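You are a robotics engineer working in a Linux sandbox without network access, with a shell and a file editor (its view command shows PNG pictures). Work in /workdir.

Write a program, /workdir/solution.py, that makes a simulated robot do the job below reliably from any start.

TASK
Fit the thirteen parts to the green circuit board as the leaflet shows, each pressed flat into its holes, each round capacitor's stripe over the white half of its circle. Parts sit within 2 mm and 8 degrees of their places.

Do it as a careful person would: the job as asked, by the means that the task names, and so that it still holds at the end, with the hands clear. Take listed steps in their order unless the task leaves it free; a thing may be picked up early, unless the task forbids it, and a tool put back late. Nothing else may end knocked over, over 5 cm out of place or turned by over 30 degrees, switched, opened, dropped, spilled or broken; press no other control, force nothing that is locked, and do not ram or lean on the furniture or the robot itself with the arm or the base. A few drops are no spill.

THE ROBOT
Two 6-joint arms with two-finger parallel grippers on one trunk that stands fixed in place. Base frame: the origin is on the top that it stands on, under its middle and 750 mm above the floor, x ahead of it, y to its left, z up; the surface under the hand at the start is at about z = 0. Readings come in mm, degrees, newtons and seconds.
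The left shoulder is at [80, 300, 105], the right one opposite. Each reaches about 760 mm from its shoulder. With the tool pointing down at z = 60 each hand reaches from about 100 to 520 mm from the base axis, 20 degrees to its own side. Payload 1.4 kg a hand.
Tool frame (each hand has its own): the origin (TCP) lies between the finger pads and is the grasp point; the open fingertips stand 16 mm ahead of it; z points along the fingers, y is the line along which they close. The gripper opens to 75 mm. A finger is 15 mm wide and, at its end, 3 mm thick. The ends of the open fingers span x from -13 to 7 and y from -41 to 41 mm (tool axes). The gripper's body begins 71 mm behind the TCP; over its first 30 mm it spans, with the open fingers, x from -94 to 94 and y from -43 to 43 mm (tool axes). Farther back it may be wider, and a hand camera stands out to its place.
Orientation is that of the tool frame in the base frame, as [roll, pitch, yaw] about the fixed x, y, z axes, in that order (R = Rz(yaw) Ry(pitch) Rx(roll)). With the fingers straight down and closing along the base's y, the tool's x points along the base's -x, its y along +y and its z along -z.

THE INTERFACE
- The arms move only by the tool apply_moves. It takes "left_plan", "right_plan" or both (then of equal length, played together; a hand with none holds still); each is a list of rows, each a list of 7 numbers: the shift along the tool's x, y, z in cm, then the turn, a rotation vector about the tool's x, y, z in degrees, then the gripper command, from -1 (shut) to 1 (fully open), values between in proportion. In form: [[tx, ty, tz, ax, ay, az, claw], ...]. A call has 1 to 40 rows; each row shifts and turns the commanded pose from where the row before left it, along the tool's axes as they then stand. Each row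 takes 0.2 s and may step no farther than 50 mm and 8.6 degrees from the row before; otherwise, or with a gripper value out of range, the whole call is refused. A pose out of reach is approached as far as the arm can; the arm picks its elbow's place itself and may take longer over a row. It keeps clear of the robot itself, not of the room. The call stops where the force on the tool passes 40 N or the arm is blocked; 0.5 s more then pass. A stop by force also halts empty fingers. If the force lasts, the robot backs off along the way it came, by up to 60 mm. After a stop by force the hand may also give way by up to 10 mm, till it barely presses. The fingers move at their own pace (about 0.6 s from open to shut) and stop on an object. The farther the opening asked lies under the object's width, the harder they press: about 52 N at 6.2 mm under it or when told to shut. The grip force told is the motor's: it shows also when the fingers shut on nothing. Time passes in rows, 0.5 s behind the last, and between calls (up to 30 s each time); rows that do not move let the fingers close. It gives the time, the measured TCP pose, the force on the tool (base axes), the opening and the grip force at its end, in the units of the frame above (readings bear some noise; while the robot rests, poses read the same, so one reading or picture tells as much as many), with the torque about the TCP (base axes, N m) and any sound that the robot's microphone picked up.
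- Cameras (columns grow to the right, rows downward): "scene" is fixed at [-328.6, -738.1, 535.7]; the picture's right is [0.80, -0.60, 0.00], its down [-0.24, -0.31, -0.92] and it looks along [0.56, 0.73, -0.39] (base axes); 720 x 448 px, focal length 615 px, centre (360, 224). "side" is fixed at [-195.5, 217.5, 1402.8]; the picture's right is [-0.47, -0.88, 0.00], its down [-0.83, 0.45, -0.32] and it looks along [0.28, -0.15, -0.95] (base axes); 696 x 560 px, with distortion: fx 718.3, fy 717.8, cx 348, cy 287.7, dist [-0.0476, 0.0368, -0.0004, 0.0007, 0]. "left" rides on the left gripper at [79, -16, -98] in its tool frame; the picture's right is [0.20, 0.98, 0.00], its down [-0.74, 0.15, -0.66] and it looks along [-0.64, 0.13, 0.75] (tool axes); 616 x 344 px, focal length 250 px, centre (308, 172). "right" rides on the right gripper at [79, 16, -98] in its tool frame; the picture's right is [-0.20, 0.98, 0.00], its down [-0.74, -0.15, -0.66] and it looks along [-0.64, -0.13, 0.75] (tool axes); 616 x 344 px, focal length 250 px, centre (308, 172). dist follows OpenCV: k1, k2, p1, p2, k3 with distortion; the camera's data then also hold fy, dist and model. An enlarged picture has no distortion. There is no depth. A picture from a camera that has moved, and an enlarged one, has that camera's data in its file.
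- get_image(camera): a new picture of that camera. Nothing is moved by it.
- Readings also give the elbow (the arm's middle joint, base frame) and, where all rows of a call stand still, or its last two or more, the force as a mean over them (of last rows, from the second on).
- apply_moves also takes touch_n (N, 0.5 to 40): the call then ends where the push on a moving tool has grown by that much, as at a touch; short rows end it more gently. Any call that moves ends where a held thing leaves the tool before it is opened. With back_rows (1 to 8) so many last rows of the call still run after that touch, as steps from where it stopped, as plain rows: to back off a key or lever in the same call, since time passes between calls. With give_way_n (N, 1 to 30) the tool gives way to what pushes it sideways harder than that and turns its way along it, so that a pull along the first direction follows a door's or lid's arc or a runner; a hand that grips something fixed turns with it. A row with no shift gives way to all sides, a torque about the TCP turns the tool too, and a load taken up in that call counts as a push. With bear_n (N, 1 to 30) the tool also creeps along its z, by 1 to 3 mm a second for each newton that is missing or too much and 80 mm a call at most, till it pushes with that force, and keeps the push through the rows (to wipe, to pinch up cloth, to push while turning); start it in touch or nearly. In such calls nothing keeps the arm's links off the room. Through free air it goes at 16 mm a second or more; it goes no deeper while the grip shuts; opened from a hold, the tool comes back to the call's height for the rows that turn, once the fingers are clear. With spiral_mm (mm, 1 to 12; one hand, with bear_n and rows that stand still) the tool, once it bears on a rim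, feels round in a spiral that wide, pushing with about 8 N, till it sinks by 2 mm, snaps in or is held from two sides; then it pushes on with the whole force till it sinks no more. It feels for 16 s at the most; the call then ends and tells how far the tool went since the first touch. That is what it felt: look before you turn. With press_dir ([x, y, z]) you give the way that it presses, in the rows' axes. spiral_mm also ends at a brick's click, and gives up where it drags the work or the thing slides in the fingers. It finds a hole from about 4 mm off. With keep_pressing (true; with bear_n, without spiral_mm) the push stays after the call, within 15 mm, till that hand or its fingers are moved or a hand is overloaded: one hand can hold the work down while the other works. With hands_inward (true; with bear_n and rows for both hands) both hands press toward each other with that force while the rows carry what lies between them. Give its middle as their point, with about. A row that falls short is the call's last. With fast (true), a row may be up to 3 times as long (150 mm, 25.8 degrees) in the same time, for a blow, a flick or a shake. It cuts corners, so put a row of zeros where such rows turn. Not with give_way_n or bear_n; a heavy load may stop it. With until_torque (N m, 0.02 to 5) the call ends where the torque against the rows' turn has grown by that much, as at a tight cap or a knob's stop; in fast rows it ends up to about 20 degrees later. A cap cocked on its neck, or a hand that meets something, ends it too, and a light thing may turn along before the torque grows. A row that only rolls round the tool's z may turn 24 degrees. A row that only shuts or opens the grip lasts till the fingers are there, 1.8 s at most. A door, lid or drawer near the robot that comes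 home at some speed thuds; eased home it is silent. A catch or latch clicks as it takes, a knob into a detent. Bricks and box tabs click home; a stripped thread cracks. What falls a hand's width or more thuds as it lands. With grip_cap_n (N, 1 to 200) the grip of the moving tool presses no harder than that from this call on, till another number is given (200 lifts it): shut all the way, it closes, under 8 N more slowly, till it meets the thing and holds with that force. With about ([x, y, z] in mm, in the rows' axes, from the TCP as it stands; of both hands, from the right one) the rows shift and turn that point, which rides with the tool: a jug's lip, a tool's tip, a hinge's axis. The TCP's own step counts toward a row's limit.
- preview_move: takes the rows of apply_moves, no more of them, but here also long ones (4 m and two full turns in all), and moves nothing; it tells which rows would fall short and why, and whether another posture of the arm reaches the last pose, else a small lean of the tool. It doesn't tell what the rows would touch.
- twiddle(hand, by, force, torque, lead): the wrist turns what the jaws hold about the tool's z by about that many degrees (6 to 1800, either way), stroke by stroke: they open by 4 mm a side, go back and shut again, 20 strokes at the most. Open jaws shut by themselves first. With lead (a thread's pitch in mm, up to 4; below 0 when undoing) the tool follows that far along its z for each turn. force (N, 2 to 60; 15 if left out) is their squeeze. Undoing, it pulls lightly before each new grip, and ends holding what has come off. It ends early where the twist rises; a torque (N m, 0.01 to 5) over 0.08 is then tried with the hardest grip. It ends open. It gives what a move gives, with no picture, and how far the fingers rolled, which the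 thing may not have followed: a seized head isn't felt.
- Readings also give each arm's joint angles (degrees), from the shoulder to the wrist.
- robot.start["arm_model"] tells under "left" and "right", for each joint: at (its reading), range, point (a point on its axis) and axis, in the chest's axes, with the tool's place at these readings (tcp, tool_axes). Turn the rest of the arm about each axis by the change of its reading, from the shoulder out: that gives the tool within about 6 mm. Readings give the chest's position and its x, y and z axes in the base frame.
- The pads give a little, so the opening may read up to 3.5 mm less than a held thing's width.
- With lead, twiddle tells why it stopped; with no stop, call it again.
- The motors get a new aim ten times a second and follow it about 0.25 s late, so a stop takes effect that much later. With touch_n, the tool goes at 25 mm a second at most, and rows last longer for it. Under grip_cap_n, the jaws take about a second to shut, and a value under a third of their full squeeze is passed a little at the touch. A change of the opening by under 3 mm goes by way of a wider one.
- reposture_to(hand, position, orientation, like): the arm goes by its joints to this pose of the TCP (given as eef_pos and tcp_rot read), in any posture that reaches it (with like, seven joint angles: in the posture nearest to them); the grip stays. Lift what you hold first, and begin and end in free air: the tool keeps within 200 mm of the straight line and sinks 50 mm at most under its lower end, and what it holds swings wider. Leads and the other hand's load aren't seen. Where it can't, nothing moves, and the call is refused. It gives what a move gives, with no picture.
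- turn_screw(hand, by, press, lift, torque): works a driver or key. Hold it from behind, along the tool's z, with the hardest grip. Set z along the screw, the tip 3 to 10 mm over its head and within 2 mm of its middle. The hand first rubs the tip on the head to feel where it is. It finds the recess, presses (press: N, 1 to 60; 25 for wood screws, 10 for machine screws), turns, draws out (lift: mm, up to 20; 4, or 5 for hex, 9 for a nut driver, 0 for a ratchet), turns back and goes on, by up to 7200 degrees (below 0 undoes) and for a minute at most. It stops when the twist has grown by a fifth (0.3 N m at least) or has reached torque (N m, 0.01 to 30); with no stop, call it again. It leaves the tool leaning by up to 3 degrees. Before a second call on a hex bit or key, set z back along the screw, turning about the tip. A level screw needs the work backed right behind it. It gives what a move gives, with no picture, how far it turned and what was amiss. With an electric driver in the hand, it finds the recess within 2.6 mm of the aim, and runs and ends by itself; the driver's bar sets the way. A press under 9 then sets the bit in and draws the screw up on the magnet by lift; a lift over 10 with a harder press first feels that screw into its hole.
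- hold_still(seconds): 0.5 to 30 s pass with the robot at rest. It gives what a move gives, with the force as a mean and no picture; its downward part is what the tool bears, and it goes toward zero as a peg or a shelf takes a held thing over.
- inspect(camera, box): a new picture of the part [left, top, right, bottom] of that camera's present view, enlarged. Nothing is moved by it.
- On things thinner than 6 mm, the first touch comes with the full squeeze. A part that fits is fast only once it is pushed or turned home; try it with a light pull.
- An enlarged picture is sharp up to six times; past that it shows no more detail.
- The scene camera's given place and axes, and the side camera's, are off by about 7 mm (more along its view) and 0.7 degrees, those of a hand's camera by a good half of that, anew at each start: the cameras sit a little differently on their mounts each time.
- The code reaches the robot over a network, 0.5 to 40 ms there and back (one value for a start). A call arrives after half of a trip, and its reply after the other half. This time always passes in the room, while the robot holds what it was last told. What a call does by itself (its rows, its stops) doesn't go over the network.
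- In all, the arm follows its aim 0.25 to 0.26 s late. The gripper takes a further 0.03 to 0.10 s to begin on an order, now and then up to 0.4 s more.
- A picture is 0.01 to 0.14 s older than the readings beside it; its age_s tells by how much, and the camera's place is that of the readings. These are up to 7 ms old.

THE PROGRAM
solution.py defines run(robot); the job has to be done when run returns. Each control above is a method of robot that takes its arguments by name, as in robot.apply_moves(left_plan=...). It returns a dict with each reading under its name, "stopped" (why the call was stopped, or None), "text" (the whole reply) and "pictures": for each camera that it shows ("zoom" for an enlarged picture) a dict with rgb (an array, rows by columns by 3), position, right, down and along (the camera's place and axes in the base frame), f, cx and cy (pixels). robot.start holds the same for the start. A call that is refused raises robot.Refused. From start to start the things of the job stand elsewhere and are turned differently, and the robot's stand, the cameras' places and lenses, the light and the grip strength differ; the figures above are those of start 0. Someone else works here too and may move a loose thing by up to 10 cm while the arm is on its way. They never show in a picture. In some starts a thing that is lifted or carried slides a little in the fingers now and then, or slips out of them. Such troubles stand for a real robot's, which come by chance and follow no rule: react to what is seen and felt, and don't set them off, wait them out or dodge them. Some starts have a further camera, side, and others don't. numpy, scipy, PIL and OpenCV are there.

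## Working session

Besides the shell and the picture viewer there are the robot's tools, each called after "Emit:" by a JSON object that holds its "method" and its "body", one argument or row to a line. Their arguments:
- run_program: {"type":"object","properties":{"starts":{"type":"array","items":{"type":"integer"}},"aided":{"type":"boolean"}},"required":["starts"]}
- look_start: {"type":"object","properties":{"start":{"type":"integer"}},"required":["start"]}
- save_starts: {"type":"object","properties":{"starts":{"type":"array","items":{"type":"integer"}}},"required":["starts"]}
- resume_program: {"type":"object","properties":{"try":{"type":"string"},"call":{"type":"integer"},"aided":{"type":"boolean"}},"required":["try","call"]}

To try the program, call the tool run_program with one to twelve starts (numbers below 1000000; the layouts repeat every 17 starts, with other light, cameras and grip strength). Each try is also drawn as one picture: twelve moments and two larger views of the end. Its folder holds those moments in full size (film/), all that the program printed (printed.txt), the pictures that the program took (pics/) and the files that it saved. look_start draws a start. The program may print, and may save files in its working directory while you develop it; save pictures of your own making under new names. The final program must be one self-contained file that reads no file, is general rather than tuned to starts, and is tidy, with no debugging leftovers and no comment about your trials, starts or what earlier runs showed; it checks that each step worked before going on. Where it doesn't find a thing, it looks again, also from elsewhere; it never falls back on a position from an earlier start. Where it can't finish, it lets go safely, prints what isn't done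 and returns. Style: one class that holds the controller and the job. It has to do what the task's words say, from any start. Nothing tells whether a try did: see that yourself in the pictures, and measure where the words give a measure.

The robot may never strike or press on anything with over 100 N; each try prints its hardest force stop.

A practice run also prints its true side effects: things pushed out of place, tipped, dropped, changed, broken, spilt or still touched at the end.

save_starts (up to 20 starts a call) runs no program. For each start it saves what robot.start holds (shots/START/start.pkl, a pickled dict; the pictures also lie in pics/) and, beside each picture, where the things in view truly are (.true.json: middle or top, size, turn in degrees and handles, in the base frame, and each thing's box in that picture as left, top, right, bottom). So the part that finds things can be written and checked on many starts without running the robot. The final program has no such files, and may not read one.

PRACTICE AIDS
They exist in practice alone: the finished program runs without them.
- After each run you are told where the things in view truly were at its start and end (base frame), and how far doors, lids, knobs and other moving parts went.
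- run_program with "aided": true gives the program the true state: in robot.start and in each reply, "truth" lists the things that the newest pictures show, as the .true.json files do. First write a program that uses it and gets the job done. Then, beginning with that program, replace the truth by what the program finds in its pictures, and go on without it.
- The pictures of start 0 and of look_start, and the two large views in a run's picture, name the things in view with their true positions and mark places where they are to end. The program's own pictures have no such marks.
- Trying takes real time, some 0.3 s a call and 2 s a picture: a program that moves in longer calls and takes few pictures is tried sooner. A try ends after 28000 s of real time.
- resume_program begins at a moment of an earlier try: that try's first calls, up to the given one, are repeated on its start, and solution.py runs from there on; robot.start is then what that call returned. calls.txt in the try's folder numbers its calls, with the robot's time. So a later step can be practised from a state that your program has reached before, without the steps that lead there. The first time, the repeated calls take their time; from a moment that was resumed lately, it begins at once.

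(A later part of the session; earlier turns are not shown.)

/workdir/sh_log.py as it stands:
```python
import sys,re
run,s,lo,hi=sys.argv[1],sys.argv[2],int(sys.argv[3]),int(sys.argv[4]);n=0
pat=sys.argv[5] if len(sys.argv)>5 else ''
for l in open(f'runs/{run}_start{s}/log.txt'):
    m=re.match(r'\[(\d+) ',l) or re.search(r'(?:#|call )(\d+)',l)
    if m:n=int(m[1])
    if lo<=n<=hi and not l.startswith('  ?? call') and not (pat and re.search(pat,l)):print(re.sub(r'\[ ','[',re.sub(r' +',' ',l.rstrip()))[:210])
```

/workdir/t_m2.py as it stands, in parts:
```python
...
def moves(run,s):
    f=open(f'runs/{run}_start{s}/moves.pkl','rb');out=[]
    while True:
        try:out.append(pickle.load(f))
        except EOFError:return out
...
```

```bash
cd /workdir && cat t_m2.py | head -20; export OMP_NUM_THREADS=1; python3 t_m2.py 027 51 777 783 | cut -c1-220; grep -n "pop" runs/027_start*/log.txt | grep '!!'; python3 sh_log.py 027 57 1495 1560 'fit \[|trail'
```

```text
from dev import *
def moves(run,s):
    f=open(f'runs/{run}_start{s}/moves.pkl','rb');out=[]
    while True:
        try:out.append(pickle.load(f))
        except EOFError:return out
if __name__=='__main__':
    for m in moves(sys.argv[1],sys.argv[2]):
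        if int(sys.argv[3])<=m['n']<=int(sys.argv[4]):print(m['n'],m['hand'],len(m['commands']),'cmd',m['commands'][-1],'trail',m['q']-m['commands'][-1],'other',m['other'],'w %.1f %.1f'%(m['width'],m['other_width']))
779 right 5 cmd [ 26.79  10.87 115.77  57.02  92.27  35.74] trail [ 0.08 -2.45 -2.51  3.85 -2.14 -0.  ] other [ 69.86  -8.57 135.05  11.65  94.46 -96.43] w 11.6 74.8
780 right 1 cmd [ 26.87   8.43 113.26  60.87  90.13  35.74] trail [ 0.01 -0.12 -0.01  0.15 -0.14  0.01] other [ 69.86  -8.56 135.07  11.62  94.46 -96.43] w 11.6 74.8
781 right 2 cmd [ 26.87   8.43 113.26  60.87  90.13  35.74] trail [-0.04 -0.11 -0.04  0.2  -0.28 -0.05] other [ 69.86  -8.55 135.08  11.6   94.46 -96.43] w 23.8 74.8
782 right 5 cmd [ 26.82   5.91 108.65  66.63  89.81  35.72] trail [-0.02  1.16  1.25 -0.63  0.03 -0.06] other [ 69.85  -8.5  135.09  11.54  94.45 -96.44] w 23.8 74.8
runs/027_start51/log.txt:255:  !! call 781 heard pop
runs/027_start57/log.txt:621:  !! call 1531 heard pop
runs/027_start61/log.txt:656:  !! call 1460 heard pop
 roll #1495 [-0.02 -0.01 -0.02] sup 0.74 col 0.53 slides [0. -0. 1.51 -0.75]
 PRESENTED turn [0. -0.01 -0.15]
[1495 2048s cpu 163] insert left tip [-2.5 3.1 11. ] z [-0. 0.01 -1. ]
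 lookouts 39 [0.67 0.66 0.62]
 #1506 board right [0.47 -1.09 -0.66 -0.04 -0.33 0.08] sup 0.87 len 505 dist 284
 across depth 0.70 side 0.05 turn [-0.03 -0.03 0. ]
 across depth -0.02 side 0.07 turn [0.01 -0.04 0. ]
 across depth 0.12 side 0.19 turn [0.07 -0.01 0. ]
 across depth 0.24 side 0.15 turn [0.07 -0.05 0. ]
 line_up calls 20 miss 0.45 way 4.8 bias [-0.15 -0.35 -0.26 -0.13 -0.05 -0.07]
 !! call 1528 heard snap
 press 5.0 kin [-0.95 0.04 -0.44 -0.25 0.15 0.45] F [-1.1, -0.8, 5.6]
 TROUBLE Trouble the left arm fell short @ ['advance', 'bring', 'bring', 'insert', 'insert', 'push_home', 'press', 'press', 'follow', 'follow']
 !! call 1531 heard pop
[1531 2091s cpu 166] insert left tip [-2.9 3.3 11.8] z [-0.01 0.01 -1. ]
 lookouts 29 [0.68 0.68 0.61]
 across depth -0.10 side 0.07 turn [-0.03 -0.02 0. ]
 across depth -0.03 side 0.13 turn [0.04 -0.06 0. ]
 line_up calls 8 miss 0.35 way 2.6 bias [-0.11 -0.28 -0.35 -0.12 -0.16 -0.27]
 !! call 1552 heard snap
 press 5.0 kin [-0.19 -0.99 -0.63 0.04 0.01 0.2 ] F [0.5, 0.9, 5.0]
 press 14.0 kin [-0.29 -0.54 -0.93 0.02 0.06 0.23] F [-0.6, -0.2, 14.3]
[1556 2120s cpu 167] measure
```

```bash
cd /workdir && grep -h "call 1529" runs/027_start57/log.txt | cut -c1-330; python3 sh_log.py 027 53 560 665 'trail'
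```

```text
  ?? call 1529 ['left hand out of reach, approached as far as the arm can: row 4 (row 4: the arm would meet the other arm; short by 8.0 mm and 1.0 degrees)']
 #562 fit [0. 0.1 0.01 -0.04 0.09 0.44] sup 0.86 col 0.99 len 95 swell 0.5
 #565 fit [1.27 -1.23 -0.51 0.01 -0.25 0.25] sup 0.68 col 1.00 len 92 swell 0.4
 #567 fit [1.3 -1.27 -0.12 0.09 -0.13 0.38] sup 0.75 col 1.00 len 83 swell 0.3
 land [-2.07 4.78 -4.1 -0.69 0.25 -0.25] room -2 F [-2.9, 7.2, 0.6]
 land [2.39 1.9 -0.14 -0.84 0.52 0.16] room -3 F [-3.4, 8.7, 1.4]
 land [-1. -1.08 4.95 0.19 -0.65 -0.23] room -7 F [-2.6, 3.7, 0.0]
 TROUBLE Trouble the left fingers did not get to their place @ ['advance', 'bring', 'bring', 'hand_over', 'hand_over', 'dock', 'dock']
[575 721s cpu 78] hand_over right cost 2.2 taken tip [-0. -2. 9.3] z [0. 0.17 -0.98]
 #581 fit [-0.01 0.11 0.01 -0.03 -0.12 0.59] sup 0.86 col 0.99 len 95 swell 0.3
 #584 fit [1. -1.34 0.2 0.18 -0.36 0.47] sup 0.76 col 1.00 len 89 swell 0.1
 #586 fit [1.18 -1.35 0.23 0.37 -0.22 0.32] sup 0.76 col 0.99 len 81 swell 0.2
 land [2.08 11.35 -1.46 -1.89 0.75 -0.23] room -2 F [-3.2, 7.1, -0.2]
 TROUBLE Trouble the left fingers did not get to their place @ ['advance', 'bring', 'bring', 'hand_over', 'hand_over', 'dock', 'dock']
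[590 742s cpu 80] hand_over right cost 2.2 taken tip [-0. -2. 9.3] z [0. 0.17 -0.98]
 #596 fit [-0.01 0.1 0. 0.06 0.1 0.59] sup 0.85 col 0.99 len 95 swell 0.4
 #599 fit [1.05 -1.41 -0.71 0.14 -0.19 0.27] sup 0.71 col 1.00 len 88 swell 0.5
 #601 fit [1.68 -1.57 -0.49 0.09 -0.13 0.18] sup 0.75 col 0.99 len 81 swell 0.5
 land [1.86 0.82 -0.23 -0.06 0.32 0.12] room -8 F [-2.3, 2.2, -0.6]
 land [3.99 11.19 -1.85 -1.84 1.31 0.87] room -1 F [-4.4, 8.0, 1.5]
 TROUBLE Trouble the left fingers did not get to their place @ ['advance', 'bring', 'bring', 'hand_over', 'hand_over', 'dock', 'dock']
[607 764s cpu 80] hand_over right cost 2.2 taken tip [-0. -2. 9.3] z [0. 0.17 -0.98]
 #613 fit [0.01 0.13 0.02 0.26 0.15 0.81] sup 0.82 col 0.99 len 95 swell 0.6
 #616 fit [0.38 -2.86 -0.65 0.44 -1.13 0.38] sup 0.71 col 1.00 len 83 swell 0.4
 #618 fit [1.01 -3.07 -0.89 0.57 -0.64 0.21] sup 0.78 col 0.99 len 84 swell 0.6
 land [3.85 7.7 -3.29 -1.34 0.92 0.99] room 1 F [-2.9, 6.1, 0.2]
 TROUBLE Trouble the left fingers did not get to their place @ ['advance', 'bring', 'bring', 'hand_over', 'hand_over', 'dock', 'dock']
[622 783s cpu 81] put_down right
[638 815s cpu 81] examine [110. 83. 5.] film capacitor [109. 79. 4.] up [1. 0. 0.] sup 0.67 col 0.98 score 238 lead 34.9
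 plan right cost 2.9 at [111. 78. 4.] up [1. 0. 0.] tip [-3.5 0. 9.5] lean 0 open 40
[638 815s cpu 82] pick
 #644 fit [-2.06 -0.33 -0.18 0.43 0.11 -0.14] sup 0.78 col 1.00 len 153 swell 0.2
 land [0.41 4.85 0.94 -1.03 0.4 0.28] room -7 F [-1.7, 4.6, 0.9]
 land [1. 0.75 1.23 -0.01 -0.06 0.11] room -4 F [0.1, 4.7, 0.8]
 grasp opening 24.9 of 26.0 force 59
 #651 fit [1.39 0.14 0.84 0.44 0.45 0.7 ] sup 0.85 col 1.00 len 100 swell 0.2
[651 837s cpu 82] hand_over right cost 2.1 taken tip [-0. -1.7 7.8] z [0. 0.17 -0.98]
 #655 fit [-0.01 0.36 0.05 -0.53 0.37 -0.06] sup 0.82 col 1.00 len 100 swell 0.5
 #658 fit [0.32 -1.22 -0.37 0.4 0.29 -0.57] sup 0.66 col 1.00 len 83 swell 0.2
 #660 fit [0.38 -1.68 -0.36 0.54 0.55 -0.48] sup 0.74 col 1.00 len 85 swell 0.2
 land [2.86 1.62 -0.06 -0.11 0.32 0.39] room -6 F [-1.3, 0.2, 2.1]
 land [-0.65 1.11 0.67 -0.25 0.15 0.17] room -5 F [-1.4, -0.4, 2.5]
 grasp opening 9.0 of 10.0 force 59
```

```bash
cd /workdir && export OMP_NUM_THREADS=1; cat > t_m3.py <<'EOF'
from t_m2 import *
last={}
for m in moves(sys.argv[1],sys.argv[2]):
    h=m['hand']
    if int(sys.argv[3])<=m['n']<=int(sys.argv[4]):print(m['n'],h[0],len(m['commands']),'dcmd',(m['commands'][-1]-m['q0']).round(1),'dq',(m['q']-last[h]).round(1),'trail',(m['q']-m['commands'][-1]).round(1),'q',m['q'].round())
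    last[h]=m['q']
EOF
python3 t_m3.py 027 53 563 605 | grep " l "; python3 t_m3.py 027 53 643 649
```

```text
564 l 22 dcmd [106.5  18.5   8.4 -54.3  -8.3  67.6] dq [105.5  16.5   6.7 -54.   -9.4  67.6] trail [-0.6 -1.2 -0.8  1.4 -0.5 -0.9] q [ 50.  13. 102.  24.  79.  67.]
566 l 5 dcmd [ 1.   4.6 -4.2 -3.   1.8  0.5] dq [ 1.   4.6 -2.  -3.4  1.6  0.7] trail [-0.6 -1.2  1.4  1.  -0.6 -0.7] q [ 51.  17. 100.  20.  81.  68.]
568 l 3 dcmd [-1.9  0.7  4.  -4.3 -4.3 -4.8] dq [-0.7  0.8  2.  -4.3 -2.5 -3.3] trail [ 0.6 -1.1 -0.5  0.9  1.1  0.9] q [ 50.  18. 102.  16.  79.  65.]
569 l 5 dcmd [ 2.3  3.5 -6.   4.6  4.4  5. ] dq [ 0.8  2.5 -3.8  3.3  2.   3.1] trail [-0.9 -2.1  1.7 -0.3 -1.3 -1.1] q [51. 21. 99. 19. 81. 68.]
570 l 4 dcmd [-2.3 -6.6  6.  -4.6 -4.4 -5. ] dq [-1.  -2.8  3.2 -2.9 -2.6 -3. ] trail [ 0.4  1.6 -1.1  1.3  0.6  0.9] q [ 50.  18. 102.  16.  78.  65.]
571 l 5 dcmd [ 2.7  7.  -6.4  3.9  4.7  5.2] dq [ 1.7  3.7 -4.3  3.2  2.9  3.1] trail [-0.6 -1.8  1.   0.7 -1.2 -1.2] q [52. 22. 98. 19. 81. 68.]
572 l 4 dcmd [-2.7 -7.   6.4 -3.9 -4.7 -5.2] dq [-1.5 -3.6  4.3 -3.3 -2.6 -3.2] trail [ 0.6  1.7 -1.   1.3  0.9  0.9] q [ 50.  18. 102.  16.  78.  65.]
573 l 5 dcmd [ 2.6  6.9 -6.   3.1  4.7  5.4] dq [ 1.5  4.1 -4.1  1.1  3.2  3.7] trail [-0.5 -1.1  0.9 -0.7 -0.6 -0.7] q [52. 22. 98. 17. 82. 68.]
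574 l 5 dcmd [-2.6 -6.9  6.  -3.1 -4.7 -5.4] dq [-1.7 -4.2  4.3 -1.5 -3.3 -3.9] trail [ 0.4  1.6 -0.8  0.9  0.8  0.7] q [ 50.  18. 102.  16.  78.  65.]
575 l 6 dcmd [-1.  -6.2  3.2  6.1 -0.9 -0.8] dq [-0.9 -6.1  2.8  4.3 -0.7 -0.6] trail [ 0.6  1.7 -1.2 -0.8  1.   1. ] q [ 49.  12. 105.  20.  78.  64.]
578 l 25 dcmd [-103.7  -14.4   -8.    56.4   12.5  -63.4] dq [-104.4  -15.3   -8.9   57.5   11.8  -64.5] trail [-0.7 -0.9 -0.8  1.1 -0.7 -1.1] q [-55.  -4.  96.  78.  89.  -0.]
583 l 19 dcmd [103.6  -4.4  39.9 -80.4 -13.3  69.4] dq [103.9  -4.3  39.9 -80.1 -13.3  69.5] trail [-0.4 -0.9 -0.9  1.4 -0.6 -0.9] q [ 49.  -8. 136.  -2.  76.  69.]
585 l 5 dcmd [ 1.5  6.3 -4.6 -4.5  2.9  0.4] dq [ 1.4  6.2 -2.4 -5.   2.8  0.7] trail [-0.5 -1.   1.3  1.  -0.7 -0.7] q [ 50.  -2. 134.  -7.  79.  70.]
587 l 3 dcmd [-2.2  2.1  4.4 -6.6 -4.8  2.7] dq [-1.2  2.1  2.3 -5.9 -3.1  2.4] trail [ 0.4 -1.  -0.8  1.7  1.  -1. ] q [ 49.   0. 136. -13.  76.  72.]
588 l 5 dcmd [ 2.9  3.4 -6.7  6.1  5.2 -4.2] dq [ 1.7  3.2 -4.1  4.5  2.9 -2.6] trail [-0.8 -1.2  1.8  0.1 -1.3  0.5] q [ 51.   4. 132.  -9.  79.  69.]
589 l 4 dcmd [-2.9 -5.5  6.7 -6.1 -5.2  4.2] dq [-1.5 -3.1  3.9 -4.7 -3.   2.7] trail [ 0.6  1.3 -1.   1.5  0.9 -0.9] q [ 49.   1. 136. -14.  76.  72.]
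590 l 6 dcmd [-1.5 -8.4  3.8  8.3 -1.5 -3. ] dq [-1.5 -8.8  4.   5.7 -1.6 -1.1] trail [ 0.6  0.9 -0.8 -1.1  0.8  0.9] q [ 48.  -8. 140.  -8.  74.  71.]
592 l 19 dcmd [-102.8    6.5  -45.8   85.1   17.   -71.5] dq [-102.8    4.9  -43.6   85.1   15.6  -71.4] trail [ 0.6 -0.8  1.4 -1.2 -0.6  1. ] q [-55.  -3.  96.  77.  90.  -0.]
598 l 20 dcmd [123.6 -20.2  49.2 -73.8  10.3  75.5] dq [122.8 -18.9  47.1 -71.3  10.7  73.8] trail [-0.1  0.6 -0.7  1.4 -0.2 -0.7] q [ 68. -22. 143.   6. 100.  73.]
600 l 5 dcmd [-1.9  8.3 -3.5 -6.  -2.5 -2.6] dq [-1.2  7.  -1.8 -5.6 -1.3 -0.9] trail [ 0.6 -0.7  1.   1.7  0.9  1. ] q [ 66. -15. 141.   0.  99.  73.]
602 l 3 dcmd [ 2.8  1.3  3.  -2.2  5.6  4.1] dq [ 1.9  1.5  1.2 -2.6  4.1  2.5] trail [-0.3 -0.6 -0.8  1.2 -0.6 -0.7] q [ 68. -14. 143.  -2. 103.  75.]
603 l 5 dcmd [-3.5  4.7 -4.4 -2.3 -6.2 -4.4] dq [-2.7  4.4 -2.3 -2.2 -4.9 -2.9] trail [ 0.6 -0.8  1.3  1.3  0.8  0.8] q [ 66.  -9. 140.  -5.  98.  72.]
604 l 4 dcmd [ 3.5 -6.4  4.4  5.   6.2  4.4] dq [ 2.2 -4.6  2.7  2.2  4.4  2.7] trail [-0.7  0.9 -0.5 -1.5 -1.1 -0.9] q [ 68. -14. 143.  -2. 103.  75.]
605 l 5 dcmd [-3.6  6.4 -4.5 -5.  -6.1 -4.4] dq [-2.6  4.3 -2.2 -0.4 -5.  -3.2] trail [ 0.3 -1.1  1.8  3.1  0.   0.2] q [ 65. -10. 141.  -3.  98.  72.]
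643 r 33 dcmd [145.4  33.   -6.6 -13.   -5.1 -79.2] dq [144.4  30.8  -6.9 -11.5  -3.7 -77.3] trail [-0.4 -1.  -1.1  0.9  0.7  1.2] q [ 89.  28.  90.  60.  87. -78.]
645 r 4 dcmd [ 2.5  3.6 -6.7  5.9  7.   7.4] dq [ 2.4  3.2 -4.5  4.2  5.2  5.3] trail [-0.5 -1.4  1.2 -0.8 -1.  -0.9] q [ 92.  31.  85.  64.  92. -73.]
646 r 5 dcmd [-2.2 -5.3  9.1 -9.9 -4.1 -4.6] dq [-1.1 -2.3  7.1 -7.6 -2.1 -2.5] trail [ 0.6  1.6 -0.9  1.5  1.   1.2] q [ 91.  29.  92.  57.  90. -75.]
647 r 5 dcmd [ 2.2  5.3 -9.1  9.9  4.1  4.6] dq [ 1.1  2.3 -6.8  7.5  2.   2.3] trail [-0.5 -1.4  1.4 -0.8 -1.1 -1.1] q [ 92.  31.  85.  64.  92. -73.]
648 r 5 dcmd [ -2.3  -5.3   9.  -10.5  -4.2  -4.9] dq [-1.4 -2.5  7.1 -8.7 -2.1 -2.7] trail [ 0.4  1.4 -0.5  0.9  0.9  1.1] q [ 90.  28.  93.  56.  90. -76.]
649 r 2 dcmd [0. 0. 0. 0. 0. 0.] dq [-0.1  0.1 -0.1  0.1 -0.2 -0.2] trail [ 0.4  1.5 -0.5  1.   0.7  0.9] q [ 90.  28.  93.  56.  90. -76.]
```

```bash
cd /workdir && ls && wc -l src/*.py
```

```text
__pycache__
ba0.py
brd0.py
build.py
dev.py
devcal.py
dims.py
ed.py
fing.py
fing2.py
fr.py
ho.py
hyst.py
kfit.py
kfit2.py
kin.py
mont.py
opt.json
optdim.py
pics
por.py
prep8.py
rig.py
runs
sh_log.py
shots
solution.py
src
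src_bak_0515
src_bak_run027
start0
t_board.py
t_body.py
t_body2.py
t_body3.py
t_body4.py
t_body5.py
t_cal.py
t_cal10.py
t_cal11.py
t_cal2.py
t_cal3.py
t_cal4.py
t_cal5.py
t_cal6.py
t_cal7.py
t_cal8.py
t_cal9.py
t_ck.py
t_dr.py
t_e2.py
t_e3.py
t_ex.py
t_fit.py
t_fr.py
t_fr2.py
t_fr3.py
t_g1.py
t_g2.py
t_g3.py
t_g4.py
t_g5.py
t_gap.py
t_id.py
t_ins.py
t_ins1.py
t_ins2.py
t_lo.py
t_m2.py
t_m3.py
t_mem.py
t_mv.py
t_plan.py
t_prof.py
t_q.py
t_ro.py
t_st.py
t_stat.py
t_sum.py
t_sv.py
t_sv2.py
t_sv3.py
t_sv4.py
t_v.py
t_w.py
t_x1.py
t_x2.py
tmp
truth.py
views.py
vis0.py
x_cal.py
x_dev.py
x_dock.py
x_ins.py
x_prev.py
x_prev2.py
x_stair.py
x_stiff.py
   191 src/a_geom.py
   104 src/b_shapes.py
   138 src/c_parts.py
   159 src/d_fit.py
   254 src/e_search.py
   108 src/f_board.py
   137 src/g_space.py
    67 src/h_errors.py
   113 src/i_grasps.py
   125 src/j_bench.py
   356 src/m_control.py
    53 src/n_calibrate.py
   152 src/o_survey.py
   184 src/p_plan.py
   411 src/q_handle.py
   152 src/r_job.py
  2704 total
```

```bash
cd /workdir && cat src/m_control.py
```

```text
# ---------------------------------------------------------------- the controller and the job

REST = np.array([-55.0, -3.0, 96.0, 74.0, 90.0, 0.0])
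SHOULDER = np.array([0.0, 1, 0, 0, 0, 0])
PUSHES = (5.0, 14.0, 23.0)
DETOUR, HOPELESS = 14.0, 24.0
CRUISE = 52.0


class Trouble(Exception):
    """A step did not go as meant."""


class NoWay(Trouble):
    """An arm found no free way, and is where it was."""


class Missing(Trouble):
    """A part does not lie as it was thought to."""


class BoardFitter:
    """The controller of both arms, and the job."""

    def __init__(self, robot):
        self.robot = robot
        self.reply = robot.start
        self.rng = np.random.default_rng(0)
        self.aim = {hand: self.reading(hand) for hand in HANDS}
        self.width = {hand: OPEN for hand in HANDS}
        self.arm = {hand: arm_model(hand, USUAL_ERRORS) for hand in HANDS}
        self.white = {hand: np.ones(3) for hand in HANDS}
        self.held = {hand: None for hand in HANDS}
        self.kinds = {name: build_kind(name) for name in KINDS}
        self.print_model = board_model()
        self.board = None
        self.sightings = []
        self.parts = []
        self.stances = {}
        self.heard = {"snap": 0, "pop": 0}
        self.calls = {hand: 0 for hand in HANDS}
        self.goals, self.failures = [], []
        self.fixed, self.fixtures, self.oddments = stand_blocks(), [], []
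        self.walls = wall_blocks(380, 2000, True) + wall_blocks(385, 2000, False)

    # ------------------------------------------------------------ readings

    def reading(self, hand):
        R = Rotation.from_euler("xyz", self.reply[hand + "_tcp_rot"], degrees=True).as_matrix()
        return pose(R, self.reply[hand + "_eef_pos"])

    def opening(self, hand):
        return float(self.reply[hand + "_gripper_width"])

    def joints(self, hand):
        return inverse(hand, self.reading(hand))[0]

    def aimed_joints(self, hand):
        return inverse(hand, self.aim[hand])[0]

    def joint_errors(self, hand, q, trail=0.0):
        return (error_causes(hand, q, trail) * self.arm[hand].joints).sum(-2)

    def true_joints(self, hand):
        q = self.joints(hand)
        return q + self.joint_errors(hand, q, q - self.aimed_joints(hand))

    def motor_joints(self, hand, q, trail=0.0):
        """The readings at which the joints truly stand at q."""
        return q - self.joint_errors(hand, q - self.arm[hand].joints[0], trail)

    def tool_at(self, hand, q):
        return self.arm[hand].foot @ forward(hand, q)

    def tool(self, hand):
        """The tool's true pose."""
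        return self.tool_at(hand, self.true_joints(hand))

    def solve(self, hand, T):
        """True joint angles for tool poses, and the room that their readings have within the joints' ranges."""
        q, room = inverse(hand, inv(self.arm[hand].foot) @ T)
        motor = q - self.arm[hand].joints[0]
        return q, np.minimum(room + 3, np.minimum(motor - JOINT_LOW, JOINT_HIGH - motor).min(-1))

    # ------------------------------------------------------------ pictures

    def look(self, hand, target=None, span=None):
        """A view from a hand's camera; with a target, enlarged to show so many mm around it from top to bottom."""
        if target is None:
            picture = self.robot.get_image(camera=hand)["pictures"][hand]
        else:
            whole = self.lens(hand, self.tool(hand))
            pixel, depth = project(whole, np.asarray(target, float))
            size = np.array(whole.rgb.shape[1::-1])
            half = size / 2 * np.clip(span * whole.f / depth / size[1], 1 / 6, 1)
            middle = np.clip(pixel + 0.5, half, size - half)
            picture = self.robot.inspect(camera=hand, box=np.r_[middle - half, middle + half].round(2).tolist())["pictures"]["zoom"]
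        axes = rot(rotvec(np.stack([picture[name] for name in ("right", "down", "along")], 1)))
        q = inverse(hand, pose(axes @ camera_mount(hand)[:3, :3].T, self.reply[hand + "_eef_pos"]))[0]
        view = Record(rgb=picture["rgb"], f=picture["f"], centre=np.array([picture["cx"], picture["cy"]]) - 0.5, tones=None,
                      hand=hand, q=q, trail=q - self.aimed_joints(hand), white=self.white[hand], foot=self.arm[hand].foot, doubt=1e-3)
        view.tool = self.tool_at(hand, q + self.joint_errors(hand, q, view.trail))
        view.camera = view.tool @ self.arm[hand].mount
        view.screens = [self.fingers(hand, view.tool), self.fingers(OTHER[hand], self.tool(OTHER[hand]))]
        view.balls = np.r_[self.body(hand)[:LINKS - 2], self.shadow(OTHER[hand], self.true_joints(OTHER[hand]))]
        return view

    def fingers(self, hand, T):
        return T, finger_screen(round(self.opening(hand)))

    def shadow(self, hand, q):
        """Balls that cover an arm but for its fingers."""
        return arm_balls(hand, self.arm[hand].foot, q, hand_balls(hand))

    def lens(self, hand, T):
        """The frame of a hand camera's whole picture at a tool pose."""
        picture = self.robot.start["pictures"][hand]
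        return Record(rgb=picture["rgb"], f=picture["f"], centre=np.array([picture["cx"], picture["cy"]]) - 0.5,
                      camera=T @ self.arm[hand].mount)

    def shown(self, hand, T, points, border=12):
        """Which points a hand's camera shows, clear of its own fingers, from each of many tool poses."""
        view = self.lens(hand, np.eye(4))
        local = carry(inv(T), points)
        pixels, depth = project(view, local)
        shown = in_picture(view, pixels, border) & (depth > 50)
        shown[shown] = ~hidden(finger_screen(round(self.width[hand])), local[shown], view.camera[:3, 3], 3.0)
        return shown

    def viewpoints(self, hand, points, near, far, steep, count=3000, margin=18.0, axes=np.eye(3)):
        """Free postures from which a hand's camera shows most of some points, and the camera's places there.

        It looks from a range of distances, and from a range of angles over the x-y plane of some axes.
        """
        target = np.mean(points, axis=0)
        rise = np.degrees(np.arcsin(self.rng.uniform(*np.sin(np.radians(steep)), count)))
        around, roll = axis_rot(2, self.rng.uniform(0, 360, (2, count)))
        facing = axes @ around @ axis_rot(1, 90 + rise) @ roll
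        askance = rot(self.rng.uniform(-1, 1, (count, 3)) * (20, 25, 0))
        eyes = target - facing[:, :, 2] * self.rng.uniform(near, far, (count, 1))
        T = pose(facing @ askance, eyes) @ inv(self.arm[hand].mount)
        q, room = self.solve(hand, T)
        k = np.flatnonzero(room > 6)
        k = k[self.shown(hand, T[k], points).mean(1) > 0.8]
        k = k[self.height(hand, q[k]) > CRUISE + 5]
        k = k[self.clearance(hand, q[k]) > margin]
        return q[k], eyes[k]

    # ------------------------------------------------------------ room

    def tool_balls(self, hand):
        balls = [finger_balls(self.width[hand]), hand_balls(hand)]
        part = self.held[hand]
        if part:
            balls.append(place_balls(part.grip, part.kind.balls))
        return np.concatenate(balls)

    def body(self, hand, q=None):
        return arm_balls(hand, self.arm[hand].foot, self.true_joints(hand) if q is None else q, self.tool_balls(hand))

    def blocks(self, without=None):
        return self.fixed + self.fixtures + self.walls + self.oddments + [p.block for p in self.parts if p.block and p is not without]

    @staticmethod
    def room_around(balls, blocks, other):
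        """How far an arm's balls stay from blocks, from the arm itself and from other balls."""
        itself = ball_gaps(balls[..., :3, :], balls[..., LINKS:, :]) + 10
        other = other + (np.arange(other.shape[-2]) < LINKS)[:, None] * (0, 0, 0, 20)
        return np.minimum(np.minimum(gaps(balls[..., 3:, :], blocks), itself), ball_gaps(balls, other))

    def guard_room(self, hand, q):
        return guard_gap(self.motor_joints(hand, q))

    def clearance(self, hand, q):
        return np.minimum(self.room_around(self.body(hand, q), self.blocks(), self.body(OTHER[hand])), self.guard_room(hand, q) + 4)

    def height(self, hand, q):
        """How high the lowest point of a hand and its load is."""
        balls = place_balls(self.tool_at(hand, q), self.tool_balls(hand))
        return (balls[..., 2] - balls[..., 3]).min(-1)

    def route(self, hand, start, goal, margin=14.0):
        """Corners of a free path between true joint angles, or None."""
        tests = [(measure, np.minimum(measure(hand, np.array([start, goal])) - 1.5, least), least)
                 for measure, least in ((self.height, CRUISE), (self.clearance, margin))]

        def free(way):
            path = np.r_[[start], joint_path(hand, [start, *way], 0.4)]
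            T = forward(hand, path)
            near = np.stack([distance(T, T[k]) + 2 * angle_between(T, T[k]) for k in (0, -1)], 1)
            return all((measure(hand, path) >= np.minimum((ends + 0.12 * near).min(1), least)).all() for measure, ends, least in tests)

        if free([goal]):
            return [goal]
        ends = forward(hand, np.array([start, goal]))
        for spread in (0.3, 0.6, 1.0, 1.6):
            lifts = self.rng.normal(size=(50, 1, 3)) * 40 + self.rng.normal(size=(50, 2, 3)) * 20 + (-20, 0, 70)
            pairs, room = inverse(hand, pose(None, spread * lifts) @ ends @ shift(0, 0, -30 * spread))
            pairs = pairs[room.min(1) > -60].clip(JOINT_LOW + 6, JOINT_HIGH - 6)
            middles = (start + goal) / 2 + spread * (self.rng.normal(size=(50, 1, 6)) * (12, 15, 15, 25, 20, 25) + (0, -12, 0, -10, 0, 0))
            middles = middles.clip(JOINT_LOW + 6, JOINT_HIGH - 6)
            ways = [*pairs, *middles, *(np.array([a, m[0], b]) for (a, b), m in zip(pairs, middles))]
            for way in sorted(ways, key=lambda way: np.abs(np.diff([start, *way, goal], axis=0)).max(1).sum()):
                if self.clearance(hand, way).min() > tests[1][1].min() and free([*way, goal]):
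                    return [*way, goal]
        return None

    # ------------------------------------------------------------ moves

    def rows(self, hand, aims):
        """The plan that takes a hand's commanded pose through some poses, with its wanted opening or its grip."""
        claw = -1.0 if self.held[hand] else float(np.clip(2 * self.width[hand] / OPEN - 1, -1, 1))
        poses = np.concatenate([[self.aim[hand]], aims])
        steps = untwist(inv(poses[:-1]) @ poses[1:]) / [10, 10, 10, 1, 1, 1]
        return {hand + "_plan": [row + [claw] for row in steps.tolist()]}

    def permitted(self, hand, commands):
        """How many of some closely spaced joint commands the robot's own guard lets pass."""
        picks = np.unique(np.linspace(0, len(commands) - 1, 40).round().astype(int))
        text = self.robot.preview_move(**self.rows(hand, forward(hand, commands[picks])))["text"]
        short = re.search(r"fall short: rows? (\d+)", text)
        return picks[int(short[1]) - 1] if short else len(commands)

    def follow(self, hand, commands):
        """Lead the joints' commands through these values."""
        aims = forward(hand, joint_path(hand, [self.aimed_joints(hand), *commands]))
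        for some in np.split(aims, range(40, len(aims), 40)):
            self.reply = self.robot.apply_moves(**self.rows(hand, some))
            self.aim[hand] = some[-1]
            self.calls[hand] += 1
            for sound in self.heard:
                self.heard[sound] += sound in str(self.reply.get("heard"))
            if self.reply["stopped"] or "out of reach" in self.reply["text"]:
                reason = "was stopped" if self.reply["stopped"] else "fell short"
                self.aim[hand] = self.reading(hand)
                self.resume(hand)
                self.check_hold(hand)
                raise Trouble(f"the {hand} arm {reason}")

    def resume(self, hand, after=0):
        """Set the commanded pose anew, to where the tool is: it drifts over many calls, and is unknown after a stop."""
        if self.calls[hand] >= after:
            with suppress(self.robot.Refused):
                T = self.reading(hand)
                self.reply = self.robot.reposture_to(hand=hand, position=list(self.reply[hand + "_eef_pos"]),
                                                     orientation=list(self.reply[hand + "_tcp_rot"]),
                                                     like=list(self.reply[hand + "_joint angles"]))
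                self.aim[hand], self.calls[hand] = T, 0

    def set_fingers(self, hand, width):
        self.width[hand] = min(width, OPEN)
        self.follow(hand, [self.aimed_joints(hand)] * 2)

    def travel(self, hand, goal, onward=()):
        """Go through free air to true joint angles, provided that the arm may go on from there to some tool poses."""
        self.resume(hand, after=10)
        self.arm[hand] = arm_model(hand, self.arm[hand].errors)
        start = self.true_joints(hand)
        for margin in (14.0, 26.0, 40.0):
            way = self.route(hand, start, goal, margin)
            if way is None:
                break
            way = np.array([start, *way])
            leads = np.clip(np.diff(way, axis=0), -1, 1) * friction_lag(hand, way[1:])
            path = joint_path(hand, [self.aimed_joints(hand), *(self.motor_joints(hand, way[1:], -leads) + leads)])
            further = [self.motor_joints(hand, self.solve(hand, T)[0]) for T in onward]
            whole = np.r_[path, joint_path(hand, [path[-1], path[-1], *further])]
            passed = self.permitted(hand, whole)
            if passed == len(whole):
                return self.run_along(hand, np.r_[[self.aimed_joints(hand)], path])
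            if passed >= len(path) - 1:
                break
        raise NoWay(f"no free way for the {hand} arm")

    def run_along(self, hand, path):
        """Follow a path of joint commands and ease in at its end; if something is in the way, go back."""
        try:
            self.follow(hand, np.r_[path[1:-1], path[-2] + (path[-1] - path[-2]) * np.array([[0.7], [0.93], [1.0]])])
        except Missing:
            raise
        except Trouble as trouble:
            reached = np.argmin(np.abs(path - self.joints(hand)).max(1))
            self.follow(hand, path[:max(reached, 1)][::-1])
            self.resume(hand)
            raise NoWay(trouble) from None

    def approach(self, hand, hover, T):
        """Travel to a hover from which the tool is to go on to T. Should the step fail, such poses are avoided."""
        self.goals.append((hand, T))
        self.travel(hand, self.solve(hand, hover)[0], [T])

    def tour(self, hand, postures):
        """Go to each of some postures that has a free way, the nearest first, and yield there."""
        todo = list(postures)
        if todo:
            self.rest(OTHER[hand])
        while todo:
            try:
                self.travel(hand, todo.pop(np.argmin(np.abs(todo - self.true_joints(hand)).max(1))))
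            except NoWay:
                continue
            yield

    def is_out(self, hand):
        return np.abs(self.true_joints(hand) - REST).max() > 6

    def rest(self, hand):
        if self.is_out(hand):
            self.travel(hand, REST)

    def straight(self, hand, T, stride):
        """Commands that take the tool straight to a true pose, each joint's leading by its friction."""
        start = self.tool(hand)
        count = int(max(distance(start, T), 2 * angle_between(start, T)) / stride) + 2
        q, room = self.solve(hand, blend(start, T, np.sin(np.pi / 2 * np.linspace(0, 1, count + 1)[1:] ** 1.2)))
        if room.min() < -2:
            raise Trouble(f"the {hand} arm can't reach that far")
        lead = np.clip((q[-1] - self.true_joints(hand)) / 0.3, -1, 1) * friction_lag(hand, q[-1])
        return self.motor_joints(hand, np.r_[q, q[-1:]], -lead) + lead

    def glide(self, hand, T, stride=10.0, bias=0.0):
        self.follow(hand, self.straight(hand, T, stride) + bias)

    def lift_for(self, hand, T):
        """The shortest way up from a tool pose, past the fingers' sides, that leaves them well clear of all things."""
        lifts = unit(UP - T[:3, 1] * T[2, 1]) * np.arange(16, 70, 3)[:, None]
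        hovers = pose(None, lifts) @ T
        clear = np.minimum(skin_gaps(hovers, self.width[hand], self.blocks()), 11)
        return lifts[np.argmax(clear + 3 * np.minimum(self.solve(hand, hovers)[1] - 2, 0))]

    def hover_for(self, hand, T, back):
        """A pose, back from T by a vector and a little askew, from which every joint has some way to go to T."""
        hovers = shift(back) @ T @ twist(self.rng.uniform(-1, 1, (200, 6)) * (1.0, 1.0, 1.0, 3.0, 3.0, 3.0))
        q, room = self.solve(hand, hovers)
        way = np.abs(q - self.solve(hand, T)[0]) / (0.7, 1.5, 1.5, 1.5, 1.5, 1.5)
        return hovers[np.argmax(np.minimum(way, 1.2).min(1) + 0.1 * np.minimum(way, 1).sum(1) + np.minimum(room - 3, 0))]

    def joint_miss(self, hand, T):
        return np.clip(self.solve(hand, T)[0] - self.true_joints(hand), -1.2, 1.2)

    def dock(self, hand, hover, T, tolerance):
        """Come by a hover to a pose, anew until the fingertips lie within a tolerance along the tool's axes."""
        bias = 0.0
        for attempt in range(5):
            self.glide(hand, hover)
            self.glide(hand, T, 6.0, bias)
            miss = carry(inv(T) @ self.tool(hand), [[0, 0, TIP]])[0] - (0, 0, TIP)
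            if (np.abs(miss) < np.multiply(tolerance, 1 + 0.3 * attempt)).all():
                return
            if np.linalg.norm(miss) > 7 - attempt:
                break
            bias = np.clip(bias + 0.7 * self.joint_miss(hand, T), -1.5, 1.5)
        self.glide(hand, hover)
        raise Trouble(f"the {hand} fingers did not get to their place")
```

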